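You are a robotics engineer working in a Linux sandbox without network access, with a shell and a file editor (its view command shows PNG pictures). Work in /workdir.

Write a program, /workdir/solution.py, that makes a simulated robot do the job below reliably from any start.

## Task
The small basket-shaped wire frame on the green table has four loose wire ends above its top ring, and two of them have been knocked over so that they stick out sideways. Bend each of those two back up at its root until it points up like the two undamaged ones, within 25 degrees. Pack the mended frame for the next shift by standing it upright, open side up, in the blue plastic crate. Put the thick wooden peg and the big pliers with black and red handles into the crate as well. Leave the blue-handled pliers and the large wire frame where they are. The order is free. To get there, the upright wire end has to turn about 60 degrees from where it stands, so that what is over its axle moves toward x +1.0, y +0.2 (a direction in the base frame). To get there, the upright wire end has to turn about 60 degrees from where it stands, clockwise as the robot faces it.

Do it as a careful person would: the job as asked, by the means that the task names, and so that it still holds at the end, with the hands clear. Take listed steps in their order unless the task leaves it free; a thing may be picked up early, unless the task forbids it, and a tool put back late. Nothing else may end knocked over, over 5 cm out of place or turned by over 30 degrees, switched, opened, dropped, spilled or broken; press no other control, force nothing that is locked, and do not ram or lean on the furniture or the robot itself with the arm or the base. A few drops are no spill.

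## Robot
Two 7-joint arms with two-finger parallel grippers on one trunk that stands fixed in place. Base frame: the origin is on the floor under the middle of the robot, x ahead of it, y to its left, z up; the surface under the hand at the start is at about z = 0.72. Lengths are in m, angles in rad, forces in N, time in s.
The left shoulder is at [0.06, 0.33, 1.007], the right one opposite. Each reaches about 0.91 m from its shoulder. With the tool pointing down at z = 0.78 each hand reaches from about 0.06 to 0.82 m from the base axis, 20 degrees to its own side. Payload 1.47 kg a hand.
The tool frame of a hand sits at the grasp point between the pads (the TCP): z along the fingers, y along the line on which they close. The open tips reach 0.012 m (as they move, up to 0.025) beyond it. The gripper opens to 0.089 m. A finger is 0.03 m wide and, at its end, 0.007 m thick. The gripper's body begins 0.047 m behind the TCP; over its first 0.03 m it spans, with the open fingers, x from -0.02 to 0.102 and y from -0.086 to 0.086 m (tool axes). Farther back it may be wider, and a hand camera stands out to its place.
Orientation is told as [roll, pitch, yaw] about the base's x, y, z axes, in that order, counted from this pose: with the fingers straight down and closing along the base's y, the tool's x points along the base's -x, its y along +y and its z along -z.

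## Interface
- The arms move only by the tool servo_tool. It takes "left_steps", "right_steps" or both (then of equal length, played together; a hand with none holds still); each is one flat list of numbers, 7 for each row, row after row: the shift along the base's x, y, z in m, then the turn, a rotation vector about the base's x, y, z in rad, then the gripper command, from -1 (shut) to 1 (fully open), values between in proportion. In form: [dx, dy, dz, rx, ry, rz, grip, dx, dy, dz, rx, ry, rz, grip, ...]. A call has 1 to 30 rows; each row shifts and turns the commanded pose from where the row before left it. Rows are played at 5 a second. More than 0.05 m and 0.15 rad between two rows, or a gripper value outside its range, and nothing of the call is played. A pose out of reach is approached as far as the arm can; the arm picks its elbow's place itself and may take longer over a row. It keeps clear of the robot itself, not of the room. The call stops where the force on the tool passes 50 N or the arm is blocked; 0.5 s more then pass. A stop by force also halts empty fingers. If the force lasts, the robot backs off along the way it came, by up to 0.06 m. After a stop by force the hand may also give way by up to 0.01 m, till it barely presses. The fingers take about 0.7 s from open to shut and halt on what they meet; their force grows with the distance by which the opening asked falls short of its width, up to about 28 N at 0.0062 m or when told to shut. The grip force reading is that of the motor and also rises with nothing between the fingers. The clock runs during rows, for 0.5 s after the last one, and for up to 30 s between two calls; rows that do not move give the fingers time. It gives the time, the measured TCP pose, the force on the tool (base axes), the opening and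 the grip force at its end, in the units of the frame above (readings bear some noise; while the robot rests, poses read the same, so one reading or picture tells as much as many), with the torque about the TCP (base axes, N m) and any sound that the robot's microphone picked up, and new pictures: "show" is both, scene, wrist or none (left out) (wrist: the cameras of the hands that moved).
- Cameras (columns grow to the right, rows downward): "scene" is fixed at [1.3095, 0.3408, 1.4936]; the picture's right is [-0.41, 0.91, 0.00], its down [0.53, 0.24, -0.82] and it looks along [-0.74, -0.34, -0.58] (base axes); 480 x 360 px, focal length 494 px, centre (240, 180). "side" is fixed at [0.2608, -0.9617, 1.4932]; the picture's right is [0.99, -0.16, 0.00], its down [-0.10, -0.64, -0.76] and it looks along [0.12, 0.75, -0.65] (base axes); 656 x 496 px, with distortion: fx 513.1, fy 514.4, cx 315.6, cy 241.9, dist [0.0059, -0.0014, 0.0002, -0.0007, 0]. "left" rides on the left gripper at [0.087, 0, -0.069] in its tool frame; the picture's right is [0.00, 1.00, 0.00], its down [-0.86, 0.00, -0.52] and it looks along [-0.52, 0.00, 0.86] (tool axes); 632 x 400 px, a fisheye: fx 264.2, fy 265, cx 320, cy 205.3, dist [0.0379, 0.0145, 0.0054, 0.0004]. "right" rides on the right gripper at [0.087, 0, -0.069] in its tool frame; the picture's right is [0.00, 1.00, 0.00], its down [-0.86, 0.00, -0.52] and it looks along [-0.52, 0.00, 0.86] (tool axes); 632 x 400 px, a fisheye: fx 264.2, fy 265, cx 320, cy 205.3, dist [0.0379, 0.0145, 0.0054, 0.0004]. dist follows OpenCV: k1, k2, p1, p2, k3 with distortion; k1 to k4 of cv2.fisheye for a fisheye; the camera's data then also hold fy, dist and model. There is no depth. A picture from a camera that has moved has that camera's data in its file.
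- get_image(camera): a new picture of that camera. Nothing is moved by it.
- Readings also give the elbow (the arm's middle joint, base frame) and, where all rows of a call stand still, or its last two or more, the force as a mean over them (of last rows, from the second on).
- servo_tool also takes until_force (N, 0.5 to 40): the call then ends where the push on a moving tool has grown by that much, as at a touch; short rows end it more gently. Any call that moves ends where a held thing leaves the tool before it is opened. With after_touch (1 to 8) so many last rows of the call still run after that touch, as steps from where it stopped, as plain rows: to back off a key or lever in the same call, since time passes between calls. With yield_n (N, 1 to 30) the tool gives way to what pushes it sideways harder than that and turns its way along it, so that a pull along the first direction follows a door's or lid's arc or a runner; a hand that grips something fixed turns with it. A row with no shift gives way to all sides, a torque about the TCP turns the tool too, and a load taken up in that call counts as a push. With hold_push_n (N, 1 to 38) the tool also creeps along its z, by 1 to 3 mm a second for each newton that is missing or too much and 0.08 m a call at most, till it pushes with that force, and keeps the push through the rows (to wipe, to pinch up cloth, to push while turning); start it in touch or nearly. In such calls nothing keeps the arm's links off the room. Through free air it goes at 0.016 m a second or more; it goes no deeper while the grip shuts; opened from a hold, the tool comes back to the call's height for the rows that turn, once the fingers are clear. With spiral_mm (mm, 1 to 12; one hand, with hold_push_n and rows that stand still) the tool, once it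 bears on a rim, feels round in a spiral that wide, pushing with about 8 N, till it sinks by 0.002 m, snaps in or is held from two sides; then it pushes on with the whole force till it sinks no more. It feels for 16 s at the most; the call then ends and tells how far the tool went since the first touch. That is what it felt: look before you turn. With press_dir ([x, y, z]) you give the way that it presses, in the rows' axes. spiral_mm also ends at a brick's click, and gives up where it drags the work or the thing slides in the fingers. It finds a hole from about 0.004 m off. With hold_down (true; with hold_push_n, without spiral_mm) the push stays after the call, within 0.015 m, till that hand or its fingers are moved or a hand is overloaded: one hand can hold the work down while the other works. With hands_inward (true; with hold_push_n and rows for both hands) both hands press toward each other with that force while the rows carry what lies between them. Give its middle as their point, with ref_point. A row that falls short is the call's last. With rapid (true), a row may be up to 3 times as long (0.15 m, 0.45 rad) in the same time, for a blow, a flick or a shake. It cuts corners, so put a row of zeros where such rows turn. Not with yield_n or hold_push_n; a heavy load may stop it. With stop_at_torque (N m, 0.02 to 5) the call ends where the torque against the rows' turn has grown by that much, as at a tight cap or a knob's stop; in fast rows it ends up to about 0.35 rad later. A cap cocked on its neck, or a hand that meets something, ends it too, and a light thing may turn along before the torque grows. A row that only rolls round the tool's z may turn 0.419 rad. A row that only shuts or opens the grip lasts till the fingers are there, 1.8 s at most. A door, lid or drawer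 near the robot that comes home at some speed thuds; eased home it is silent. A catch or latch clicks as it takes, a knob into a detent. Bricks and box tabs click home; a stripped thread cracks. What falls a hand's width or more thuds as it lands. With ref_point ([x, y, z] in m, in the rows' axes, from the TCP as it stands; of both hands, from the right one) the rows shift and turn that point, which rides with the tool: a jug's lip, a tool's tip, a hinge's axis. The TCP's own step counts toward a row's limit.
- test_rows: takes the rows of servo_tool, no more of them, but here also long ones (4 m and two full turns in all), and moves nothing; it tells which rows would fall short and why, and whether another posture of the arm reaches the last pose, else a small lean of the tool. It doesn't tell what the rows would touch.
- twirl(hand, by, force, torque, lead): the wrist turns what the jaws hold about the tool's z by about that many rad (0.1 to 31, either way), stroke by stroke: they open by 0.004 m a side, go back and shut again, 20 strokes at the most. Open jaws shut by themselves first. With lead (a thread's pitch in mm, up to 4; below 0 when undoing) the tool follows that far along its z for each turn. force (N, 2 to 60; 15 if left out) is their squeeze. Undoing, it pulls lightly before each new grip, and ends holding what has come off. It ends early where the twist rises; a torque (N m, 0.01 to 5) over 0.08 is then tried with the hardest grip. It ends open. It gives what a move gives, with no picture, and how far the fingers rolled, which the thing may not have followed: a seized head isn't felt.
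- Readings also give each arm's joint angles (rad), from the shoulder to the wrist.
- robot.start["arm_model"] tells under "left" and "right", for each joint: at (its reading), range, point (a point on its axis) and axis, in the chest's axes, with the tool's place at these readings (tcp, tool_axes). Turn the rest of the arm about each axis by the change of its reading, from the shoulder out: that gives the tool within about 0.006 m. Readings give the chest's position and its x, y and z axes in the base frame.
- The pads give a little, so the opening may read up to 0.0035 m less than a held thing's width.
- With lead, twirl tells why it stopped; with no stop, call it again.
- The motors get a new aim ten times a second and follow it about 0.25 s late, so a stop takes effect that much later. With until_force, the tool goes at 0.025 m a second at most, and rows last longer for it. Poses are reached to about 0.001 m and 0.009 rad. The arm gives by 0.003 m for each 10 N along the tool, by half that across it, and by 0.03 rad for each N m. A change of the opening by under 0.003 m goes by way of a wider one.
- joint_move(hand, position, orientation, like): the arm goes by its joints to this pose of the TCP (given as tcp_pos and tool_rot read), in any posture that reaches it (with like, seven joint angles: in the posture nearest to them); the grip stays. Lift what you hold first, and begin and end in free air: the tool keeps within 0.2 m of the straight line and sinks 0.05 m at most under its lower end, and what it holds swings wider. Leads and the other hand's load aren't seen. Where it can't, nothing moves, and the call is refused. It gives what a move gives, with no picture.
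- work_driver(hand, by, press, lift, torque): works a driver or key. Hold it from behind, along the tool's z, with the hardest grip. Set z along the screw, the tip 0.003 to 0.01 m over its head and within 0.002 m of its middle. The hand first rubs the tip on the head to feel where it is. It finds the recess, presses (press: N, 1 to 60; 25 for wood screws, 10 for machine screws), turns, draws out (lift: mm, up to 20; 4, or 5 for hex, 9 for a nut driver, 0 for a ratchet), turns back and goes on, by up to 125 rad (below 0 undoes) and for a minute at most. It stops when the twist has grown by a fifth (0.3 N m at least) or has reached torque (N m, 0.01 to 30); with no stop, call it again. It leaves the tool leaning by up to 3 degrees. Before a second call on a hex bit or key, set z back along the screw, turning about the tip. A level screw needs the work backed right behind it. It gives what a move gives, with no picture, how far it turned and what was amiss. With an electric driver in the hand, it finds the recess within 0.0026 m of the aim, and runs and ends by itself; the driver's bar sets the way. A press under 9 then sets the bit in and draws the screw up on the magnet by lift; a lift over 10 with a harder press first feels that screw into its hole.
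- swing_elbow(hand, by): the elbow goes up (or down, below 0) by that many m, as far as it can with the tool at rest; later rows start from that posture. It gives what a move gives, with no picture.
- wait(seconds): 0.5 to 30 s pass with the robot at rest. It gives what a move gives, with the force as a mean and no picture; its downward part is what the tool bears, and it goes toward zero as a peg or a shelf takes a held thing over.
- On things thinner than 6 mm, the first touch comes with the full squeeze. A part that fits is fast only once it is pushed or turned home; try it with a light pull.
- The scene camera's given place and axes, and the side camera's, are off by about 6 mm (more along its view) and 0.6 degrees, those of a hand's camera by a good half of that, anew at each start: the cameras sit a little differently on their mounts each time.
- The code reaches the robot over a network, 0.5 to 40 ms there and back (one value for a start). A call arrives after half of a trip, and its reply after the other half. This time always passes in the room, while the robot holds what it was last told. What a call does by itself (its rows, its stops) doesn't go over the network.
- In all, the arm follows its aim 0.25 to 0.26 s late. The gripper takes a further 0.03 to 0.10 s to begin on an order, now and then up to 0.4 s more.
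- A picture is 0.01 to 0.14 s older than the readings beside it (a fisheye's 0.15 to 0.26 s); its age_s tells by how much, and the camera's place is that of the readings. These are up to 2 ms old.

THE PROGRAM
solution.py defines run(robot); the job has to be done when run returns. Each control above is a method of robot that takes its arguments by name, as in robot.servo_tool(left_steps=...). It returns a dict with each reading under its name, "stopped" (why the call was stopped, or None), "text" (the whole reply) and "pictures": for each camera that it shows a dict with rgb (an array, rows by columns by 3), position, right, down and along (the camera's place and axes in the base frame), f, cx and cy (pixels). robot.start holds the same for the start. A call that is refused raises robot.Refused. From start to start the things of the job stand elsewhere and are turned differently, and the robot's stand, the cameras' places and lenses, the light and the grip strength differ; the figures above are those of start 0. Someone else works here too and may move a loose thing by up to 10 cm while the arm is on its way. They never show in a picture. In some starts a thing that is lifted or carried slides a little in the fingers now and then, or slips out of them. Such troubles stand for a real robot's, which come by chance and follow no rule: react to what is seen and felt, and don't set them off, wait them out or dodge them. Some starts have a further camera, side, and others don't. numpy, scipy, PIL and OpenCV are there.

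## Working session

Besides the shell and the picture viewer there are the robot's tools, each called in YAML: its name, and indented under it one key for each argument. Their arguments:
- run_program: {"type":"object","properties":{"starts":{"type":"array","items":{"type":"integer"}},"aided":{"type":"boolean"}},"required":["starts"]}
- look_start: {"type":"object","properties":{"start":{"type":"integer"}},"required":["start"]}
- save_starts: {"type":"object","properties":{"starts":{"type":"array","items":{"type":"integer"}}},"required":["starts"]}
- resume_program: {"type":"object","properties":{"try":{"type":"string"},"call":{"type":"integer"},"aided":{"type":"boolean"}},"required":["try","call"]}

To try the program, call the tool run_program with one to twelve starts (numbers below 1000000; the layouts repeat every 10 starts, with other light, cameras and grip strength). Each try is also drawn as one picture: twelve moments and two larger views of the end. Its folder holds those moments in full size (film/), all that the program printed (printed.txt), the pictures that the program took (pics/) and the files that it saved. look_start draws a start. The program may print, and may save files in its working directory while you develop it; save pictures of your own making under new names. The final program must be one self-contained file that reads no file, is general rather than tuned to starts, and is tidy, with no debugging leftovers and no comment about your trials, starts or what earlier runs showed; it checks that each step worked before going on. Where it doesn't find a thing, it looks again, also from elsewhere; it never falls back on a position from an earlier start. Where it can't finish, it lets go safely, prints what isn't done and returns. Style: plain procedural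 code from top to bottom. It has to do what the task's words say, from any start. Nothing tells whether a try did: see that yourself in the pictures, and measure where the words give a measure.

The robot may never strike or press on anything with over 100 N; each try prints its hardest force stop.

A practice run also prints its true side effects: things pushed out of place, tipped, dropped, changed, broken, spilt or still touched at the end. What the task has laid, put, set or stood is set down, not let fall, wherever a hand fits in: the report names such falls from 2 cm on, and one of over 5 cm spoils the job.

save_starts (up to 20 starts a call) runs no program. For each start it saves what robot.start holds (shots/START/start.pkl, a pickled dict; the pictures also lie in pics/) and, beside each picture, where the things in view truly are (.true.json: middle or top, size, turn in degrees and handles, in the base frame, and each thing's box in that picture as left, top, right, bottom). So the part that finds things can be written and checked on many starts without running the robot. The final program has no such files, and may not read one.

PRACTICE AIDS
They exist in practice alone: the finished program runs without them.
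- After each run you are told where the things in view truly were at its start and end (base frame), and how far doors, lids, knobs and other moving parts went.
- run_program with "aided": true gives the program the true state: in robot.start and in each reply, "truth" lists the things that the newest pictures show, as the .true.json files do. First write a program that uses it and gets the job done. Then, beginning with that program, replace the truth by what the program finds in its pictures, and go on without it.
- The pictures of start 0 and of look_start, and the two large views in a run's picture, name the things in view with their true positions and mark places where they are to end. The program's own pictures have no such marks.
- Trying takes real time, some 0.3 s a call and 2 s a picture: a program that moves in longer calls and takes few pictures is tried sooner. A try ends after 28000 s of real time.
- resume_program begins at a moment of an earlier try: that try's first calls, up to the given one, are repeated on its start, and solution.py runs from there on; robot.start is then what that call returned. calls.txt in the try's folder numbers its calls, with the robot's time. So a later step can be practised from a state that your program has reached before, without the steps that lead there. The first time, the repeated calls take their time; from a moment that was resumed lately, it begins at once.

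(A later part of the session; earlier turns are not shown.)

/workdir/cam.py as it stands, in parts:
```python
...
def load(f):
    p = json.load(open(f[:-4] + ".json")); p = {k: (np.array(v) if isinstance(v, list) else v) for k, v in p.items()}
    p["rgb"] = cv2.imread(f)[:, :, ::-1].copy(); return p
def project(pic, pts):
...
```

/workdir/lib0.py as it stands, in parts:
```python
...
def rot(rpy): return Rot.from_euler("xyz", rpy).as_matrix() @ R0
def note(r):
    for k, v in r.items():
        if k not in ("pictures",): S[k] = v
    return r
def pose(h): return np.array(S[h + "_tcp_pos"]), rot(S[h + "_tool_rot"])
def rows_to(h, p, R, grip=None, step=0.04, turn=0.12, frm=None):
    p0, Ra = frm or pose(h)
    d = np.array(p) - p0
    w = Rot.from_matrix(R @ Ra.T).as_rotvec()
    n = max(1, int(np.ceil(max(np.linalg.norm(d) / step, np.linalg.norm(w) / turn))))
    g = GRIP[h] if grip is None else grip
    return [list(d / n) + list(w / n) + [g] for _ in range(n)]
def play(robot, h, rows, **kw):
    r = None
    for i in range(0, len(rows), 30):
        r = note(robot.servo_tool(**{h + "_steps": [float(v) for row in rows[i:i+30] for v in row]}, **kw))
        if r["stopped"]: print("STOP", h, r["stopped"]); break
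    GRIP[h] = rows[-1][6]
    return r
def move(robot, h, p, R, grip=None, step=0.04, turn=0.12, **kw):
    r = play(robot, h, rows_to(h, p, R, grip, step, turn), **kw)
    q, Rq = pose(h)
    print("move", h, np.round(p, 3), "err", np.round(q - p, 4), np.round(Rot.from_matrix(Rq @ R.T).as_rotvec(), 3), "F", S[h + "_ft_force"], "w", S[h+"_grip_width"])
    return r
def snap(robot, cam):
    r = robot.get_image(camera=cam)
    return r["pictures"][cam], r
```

run_program:
  starts: [0]

```text
start 0: the program ran to its end; ended at 37 s after 32 calls; force stops 0; side effects: none; picture: runs/005_start0/film.png
truly, at the start (base frame, m): small started wire frame middle [0.64, -0.05, 0.77], turned 180.0 degrees; crate top [0.681, 0.259, 0.733], turned 180.0 degrees; thick wooden mandrel middle [0.37, -0.233, 0.78], turned 87.0 degrees; combination pliers middle [0.423, -0.469, 0.728], turned -98.0 degrees; small blue pliers middle [0.419, 0.0, 0.727], turned -85.0 degrees; pliers handle middle [0.443, 0.012, 0.726], turned to 6.0 degrees (shut 0.0, open 32.0); raised wire end tip middle [0.614, -0.493, 0.987], turned to -0.0 degrees (shut 0.0, open 178.0); raised wire end middle middle [0.595, -0.508, 0.977], turned to 0.0 degrees (shut 0.0, open 178.0); short cut length of wire middle [0.404, 0.31, 0.721]; long cut length of wire middle [0.37, 0.345, 0.721]; middle cut length of wire middle [0.439, 0.33, 0.721]
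truly, at the end (base frame, m): small started wire frame middle [0.64, -0.05, 0.77], turned 180.0 degrees; crate top [0.681, 0.259, 0.733], turned 180.0 degrees; thick wooden mandrel middle [0.37, -0.233, 0.78], turned 87.0 degrees; combination pliers middle [0.423, -0.469, 0.728], turned -98.0 degrees; pliers handle middle [0.451, -0.459, 0.728], turned to 1.0 degrees (shut 0.0, open 32.0); raised wire end middle middle [0.595, -0.508, 0.977], turned to 0.0 degrees (shut 0.0, open 178.0); raised wire end tip middle [0.614, -0.493, 0.987], turned to -0.0 degrees (shut 0.0, open 178.0); large wire frame middle [0.706, -0.566, 0.87], turned 180.0 degrees; upright wire end tip middle [0.507, -0.082, 0.845], turned to -0.0 degrees (shut 0.0, open 178.0); long cut length of wire middle [0.37, 0.345, 0.721]; short cut length of wire middle [0.404, 0.31, 0.721]; middle cut length of wire middle [0.439, 0.33, 0.721]; upright wire end middle middle [0.531, -0.076, 0.833], turned to -0.0 degrees (shut 0.0, open 178.0)
truly, parts that move: pliers handle turns from 0 (shut) to 32 (open) degrees: 6 at the start, 1 to 6 on the way, 1 at the end; raised wire end tip turns from 0 (shut) to 178 (open) degrees: -0 at the start, -0 to -0 on the way, -0 at the end; raised wire end middle turns from 0 (shut) to 178 (open) degrees: 0 at the start, 0 to 0 on the way, 0 at the end; upright wire end turns from 0 (shut) to 178 (open) degrees: -60 at the start, -60 to -60 on the way, -60 at the end; upright wire end turns from 0 (shut) to 178 (open) degrees: -60 at the start, -60 to -60 on the way, -60 at the end; upright wire end tip turns from 0 (shut) to 178 (open) degrees: -0 at the start, -0 to -0 on the way, -0 at the end; upright wire end middle turns from 0 (shut) to 178 (open) degrees: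 -0 at the start, -0 to -0 on the way, -0 at the end; upright wire end tip turns from 0 (shut) to 178 (open) degrees: -0 at the start, -0 to -0 on the way, -0 at the end
```

```bash
cd /workdir; cat runs/005_start0/printed.txt; cat > t2.py <<'E'
from cam import *
pics = pickle.load(open('runs/005_start0/pics.pkl','rb'))
out=[]
for p in pics[:4]:
    im=cv2.resize(p['rgb'][:,:,::-1],None,fx=2,fy=2,interpolation=cv2.INTER_CUBIC)
    t,R=p['hand']
    for x in np.arange(-0.12,0.121,0.02):
        for z in np.arange(-0.22,0.041,0.02):
            u,v=project(p,t+np.array([x,0,-z]))
            cv2.circle(im,(int(2*u),int(2*v)),2,(0,255,255) if abs(x)<1e-6 or abs(z)<1e-6 else (0,0,255),-1)
    out.append(im[100:800,200:1100])
cv2.imwrite('v/m.png',cv2.resize(np.vstack([np.hstack(out[:2]),np.hstack(out[2:])]),None,fx=.8,fy=.8,interpolation=cv2.INTER_AREA))
E
python3 t2.py
```

```text
(no output)
```

View /workdir/v/m.png

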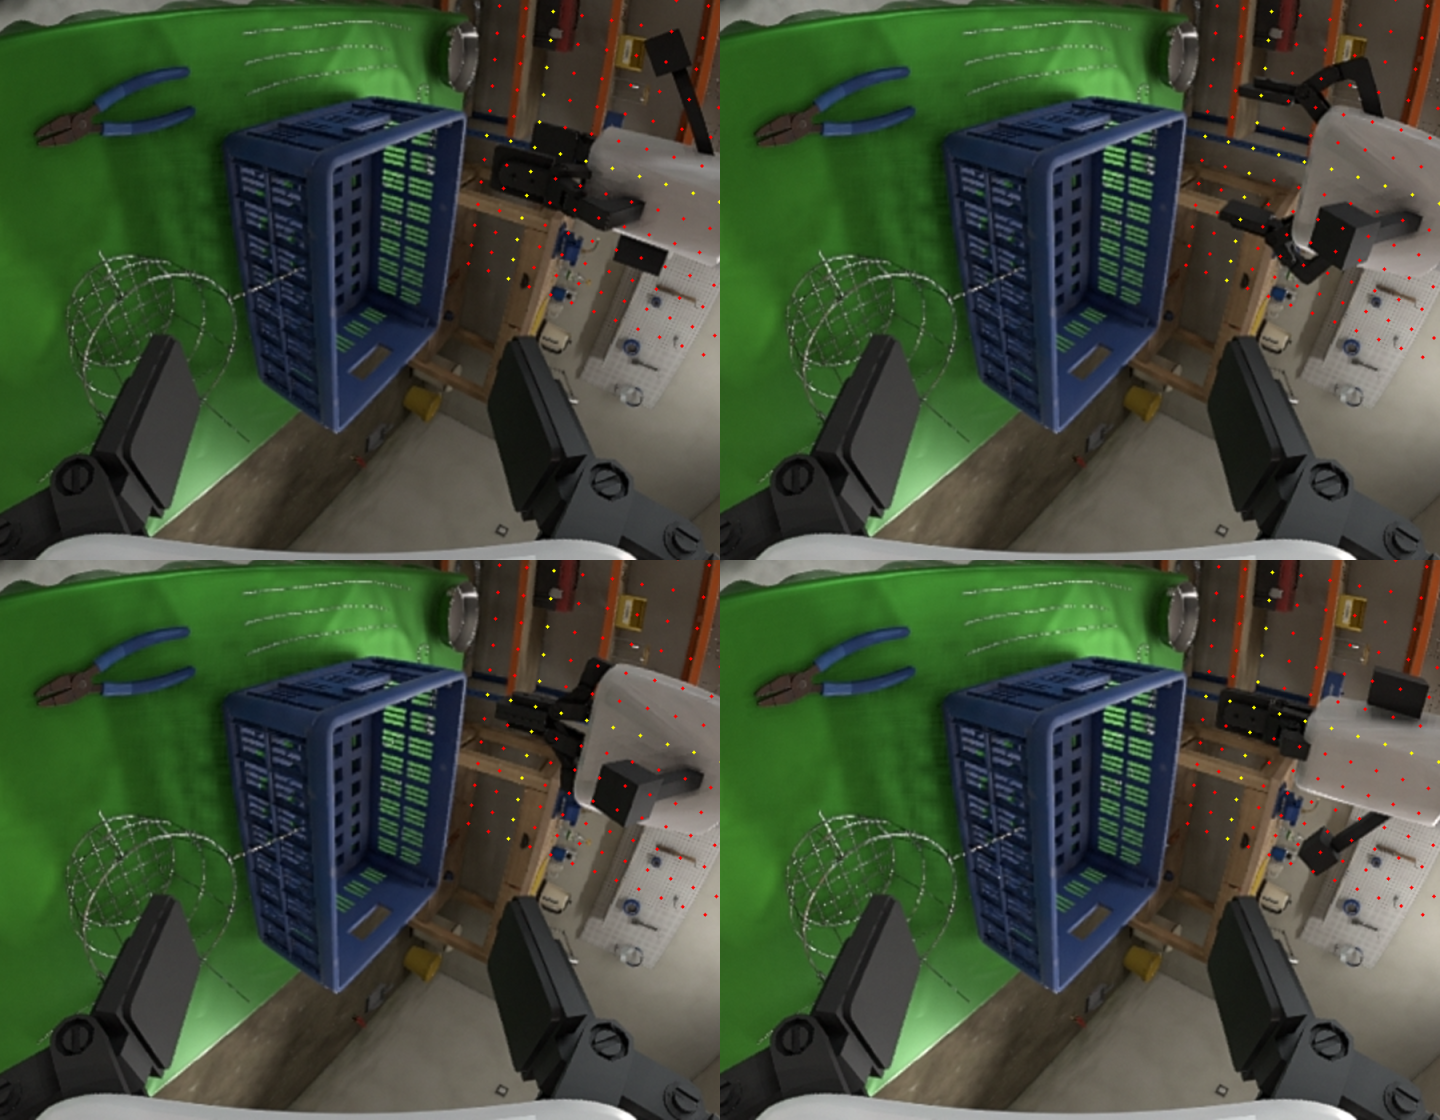

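```bash
cd /workdir; cat > t2.py <<'E'
from cam import *
pics = pickle.load(open('runs/005_start0/pics.pkl','rb'))
out=[]
for p in pics[:4]:
    t,R=p['hand']
    X,Zz=np.meshgrid(np.arange(-0.12,0.12,0.0006),np.arange(0.2,-0.04,-0.0006))
    uv=project(p,t+np.stack([X,0*X,Zz],-1)).astype(np.float32)
    im=cv2.remap((255*(p['rgb'][:,:,::-1]/255.)**0.6).astype(np.uint8),uv[...,0],uv[...,1],cv2.INTER_CUBIC)
    for x in np.arange(-0.12,0.121,0.02):
        for z in np.arange(-0.04,0.2,0.02):
            cv2.circle(im,(int((x+.12)/.0006),int((0.2-z)/.0006)),1,(0,255,255) if abs(x)<1e-6 or abs(z)<1e-6 else (0,0,255),-1)
    out.append(im)
top=np.hstack(out)
ims=[cv2.resize(p['rgb'][:,:,::-1],(400,253),interpolation=cv2.INTER_AREA) for p in pics[4:]]
cv2.imwrite('v/m.png',np.vstack([top[:,:1600],np.hstack(ims[:4]),np.hstack(ims[4:])]))
E
python3 t2.py
```

```text
(no output)
```

View /workdir/v/m.png

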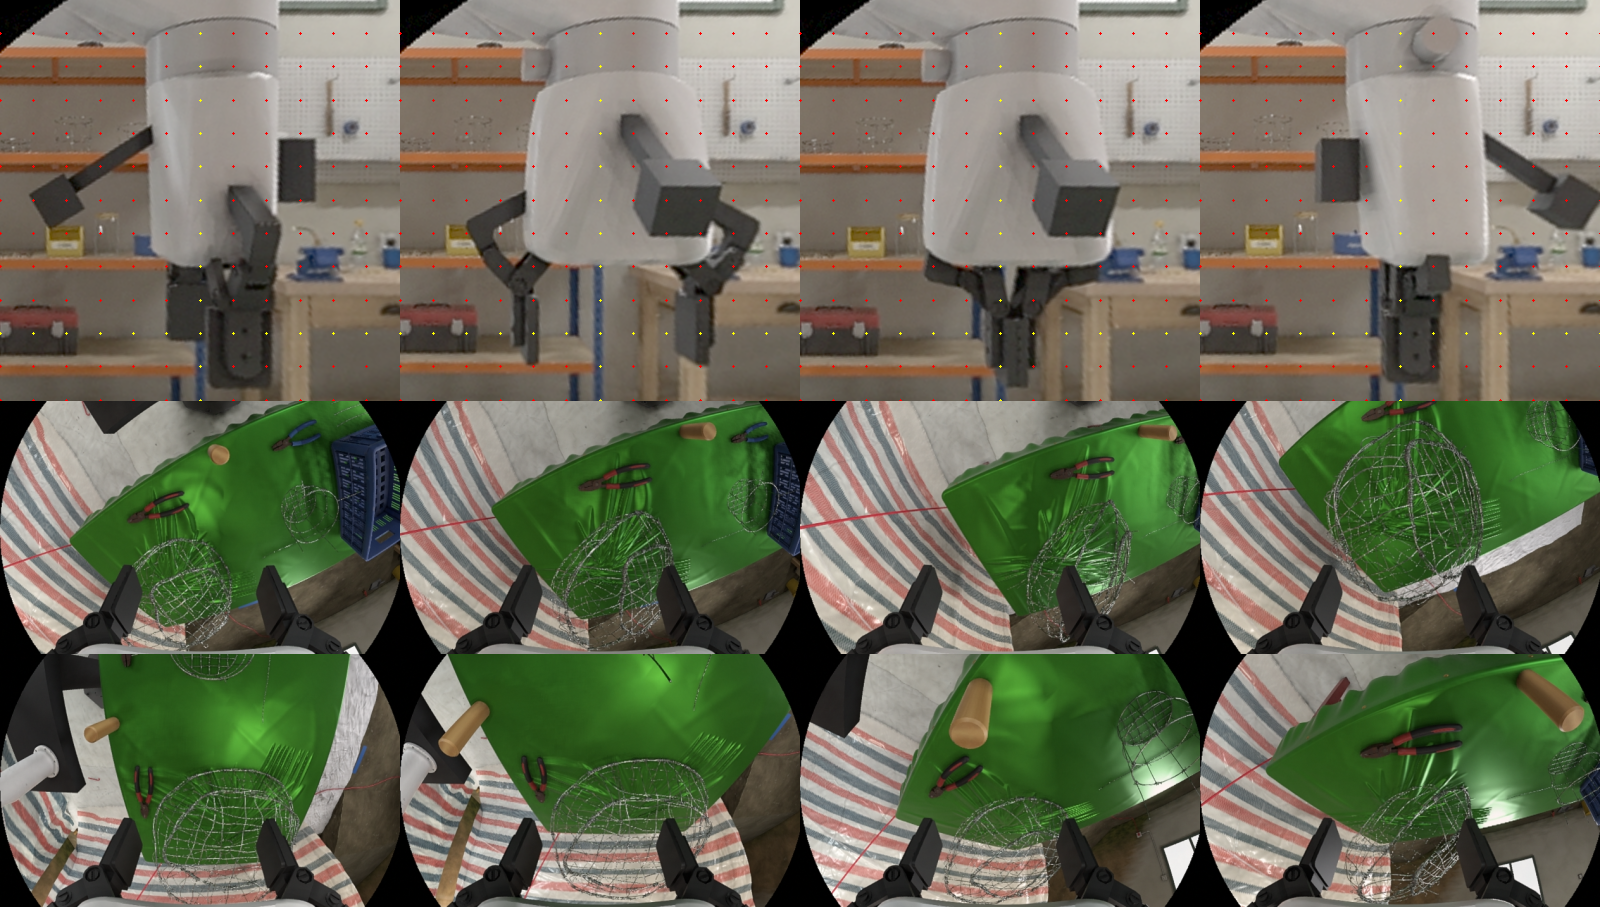

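```bash
cd /workdir; cat > t3.py <<'E'
from cam import *
from scipy import ndimage as ni
pics = pickle.load(open('runs/005_start0/pics.pkl','rb'))[4:]
pics += [load(f'runs/005_start0/pics/000_{c}.png') for c in ('right','scene','side')]
xs=np.arange(0.38,1.0,0.004); ys=np.arange(-0.85,-0.28,0.004); zs=np.arange(0.72,1.06,0.004)
P=np.stack(np.meshgrid(xs,ys,zs,indexing='ij'),-1)
tot=0;cnt=0
for p in pics:
    im = p['rgb'].astype(np.float32); g = (im[...,1]-(im[...,0]+im[...,2])/2)/(im.sum(2)/3+20)
    bg=cv2.medianBlur(np.clip(g*100+100,0,255).astype(np.uint8),11).astype(np.float32)/100-1
    R=np.clip((bg-g)/np.maximum(bg,.3),0,0.6)/0.6
    R=cv2.dilate(R,np.ones((3,3)))
    ok=(bg>0.2).astype(np.float32)
    uv=project(p,P).astype(np.float32).reshape(len(xs)*len(ys),len(zs),2)
    o=cv2.remap(ok,uv[...,0],uv[...,1],cv2.INTER_NEAREST)
    tot=tot+cv2.remap(R,uv[...,0],uv[...,1],cv2.INTER_LINEAR)*o; cnt=cnt+o
V=(tot/(cnt+1.5)).reshape(P.shape[:3])
V=ni.gaussian_filter(V,0.6)
def show(a,ax0,ax1):
    im=cv2.resize(np.clip((a-0.3)/0.4,0,1)*255,None,fx=3,fy=3).astype(np.uint8); im=cv2.cvtColor(im,cv2.COLOR_GRAY2BGR)
    for u in np.arange(-1,1.1,.1):
        for v in np.arange(-1,1.1,.1):
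            cv2.circle(im,(int((v-ax1[0])/0.004*3),int((u-ax0[0])/0.004*3)),2,(0,0,255),-1)
    c=np.zeros((470,470,3),np.uint8); c[:im.shape[0],:im.shape[1]]=im; return c
cv2.imwrite('v/m.png',np.hstack([show(V.max(2),xs,ys),show(V.max(1),xs,zs),show(V.max(0),ys,zs)]))
E
python3 t3.py; grep -h -o '"name": "large wire frame"[^}]*' shots/*/pics/*.true.json | sort | uniq | head -12
```

```text
(no output)
```

View /workdir/v/m.png

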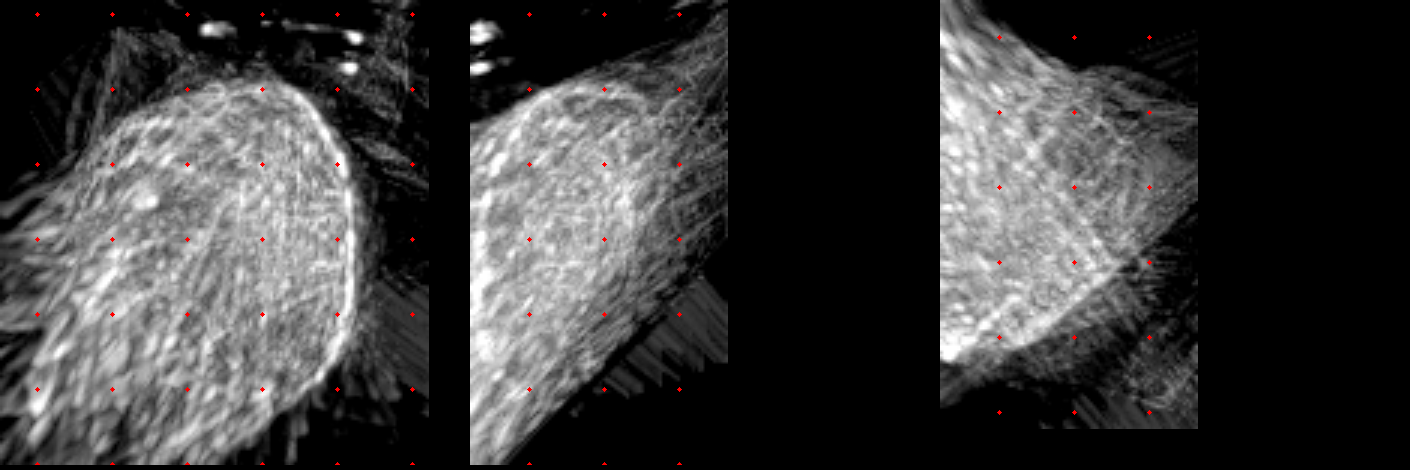

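```bash
cd /workdir; cat lib0.py > solution.py; cat >> solution.py <<'E'
def go(robot, h, p, yaw, lean=(0,0)):
    p0, Ra = pose(h)
    y0 = YAW[h]; n = max(1, int(np.ceil(max(np.linalg.norm(np.array(p)-p0)/0.045, abs(yaw-y0)/0.14))))
    rows = []; frm = (p0, Ra)
    for i in range(1, n+1):
        to = (p0+(np.array(p)-p0)*i/n, rot([0,0,y0+(yaw-y0)*i/n]))
        rows += rows_to(h, *to, step=0.05, turn=0.149, frm=frm); frm = to
    play(robot, h, rows); YAW[h] = yaw
YAW = {"left": 0, "right": 0}
def run(robot):
    note(robot.start)
    T = {t["name"]: t for t in robot.start["truth"]}
    pics = []
    def shot(h, tag):
        p, r = snap(robot, h)
        for t in r["truth"]: T[t["name"]] = t
        p["tag"] = tag; p["hand"] = h; p["truth"] = r["truth"]; p["pose"] = pose(h); pics.append(p)
    go(robot, "right", [0.42,-0.42,1.15], -0.5); shot("right", "survey")
    go(robot, "left", [0.50,0.0,1.12], 0); shot("left", "survey")
    c = np.array(T["small started wire frame"]["centre"]); k = np.array(T["crate"]["top"])
    go(robot, "left", [k[0]-0.05,k[1],1.10], 0.5); shot("left", "crate")
    go(robot, "left", [k[0],k[1],1.08], 1.57); shot("left", "crate")
    go(robot, "left", [c[0]-0.06,c[1]+0.08,0.98], 0.0); shot("left", "frame")
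    go(robot, "left", [c[0]-0.08,c[1]-0.06,0.97], 0.5); shot("left", "frame")
    go(robot, "left", [0.30,0.45,1.12], 1.0)
    go(robot, "right", [c[0]-0.03,c[1],1.05], -0.0)
    go(robot, "right", [c[0]-0.03,c[1],0.97], -0.0); shot("right", "frame")
    go(robot, "right", [c[0]-0.05,c[1]+0.05,0.97], -0.8); shot("right", "frame")
    g = np.array(T["thick wooden mandrel"]["centre"])
    go(robot, "right", [g[0]-0.01,g[1],0.97], -0.5); shot("right", "peg")
    go(robot, "right", [g[0]-0.01,g[1],0.90], -0.5); shot("right", "peg")
    go(robot, "right", [g[0]-0.01,g[1],1.1], -0.5)
    q = np.array(T["combination pliers"]["centre"]); a = np.radians(T["combination pliers"]["yaw"]); a = a if a < 0 else a-np.pi
    go(robot, "right", [q[0]-0.03,q[1],1.1], a)
    go(robot, "right", [q[0]-0.03,q[1],0.95], a); shot("right", "pliers")
    go(robot, "right", [q[0]-0.03,q[1],0.83], a); shot("right", "pliers")
    play(robot, "right", [[0]*6+[-1]]*4)
    pickle.dump(dict(pics=pics, T=T, start=robot.start["pictures"]), open("pics.pkl", "wb"))
E
sed -i 's/^    print("move", h/    if np.linalg.norm(q-p)>0.005: print("move", h/' solution.py
```

```text
(no output)
```

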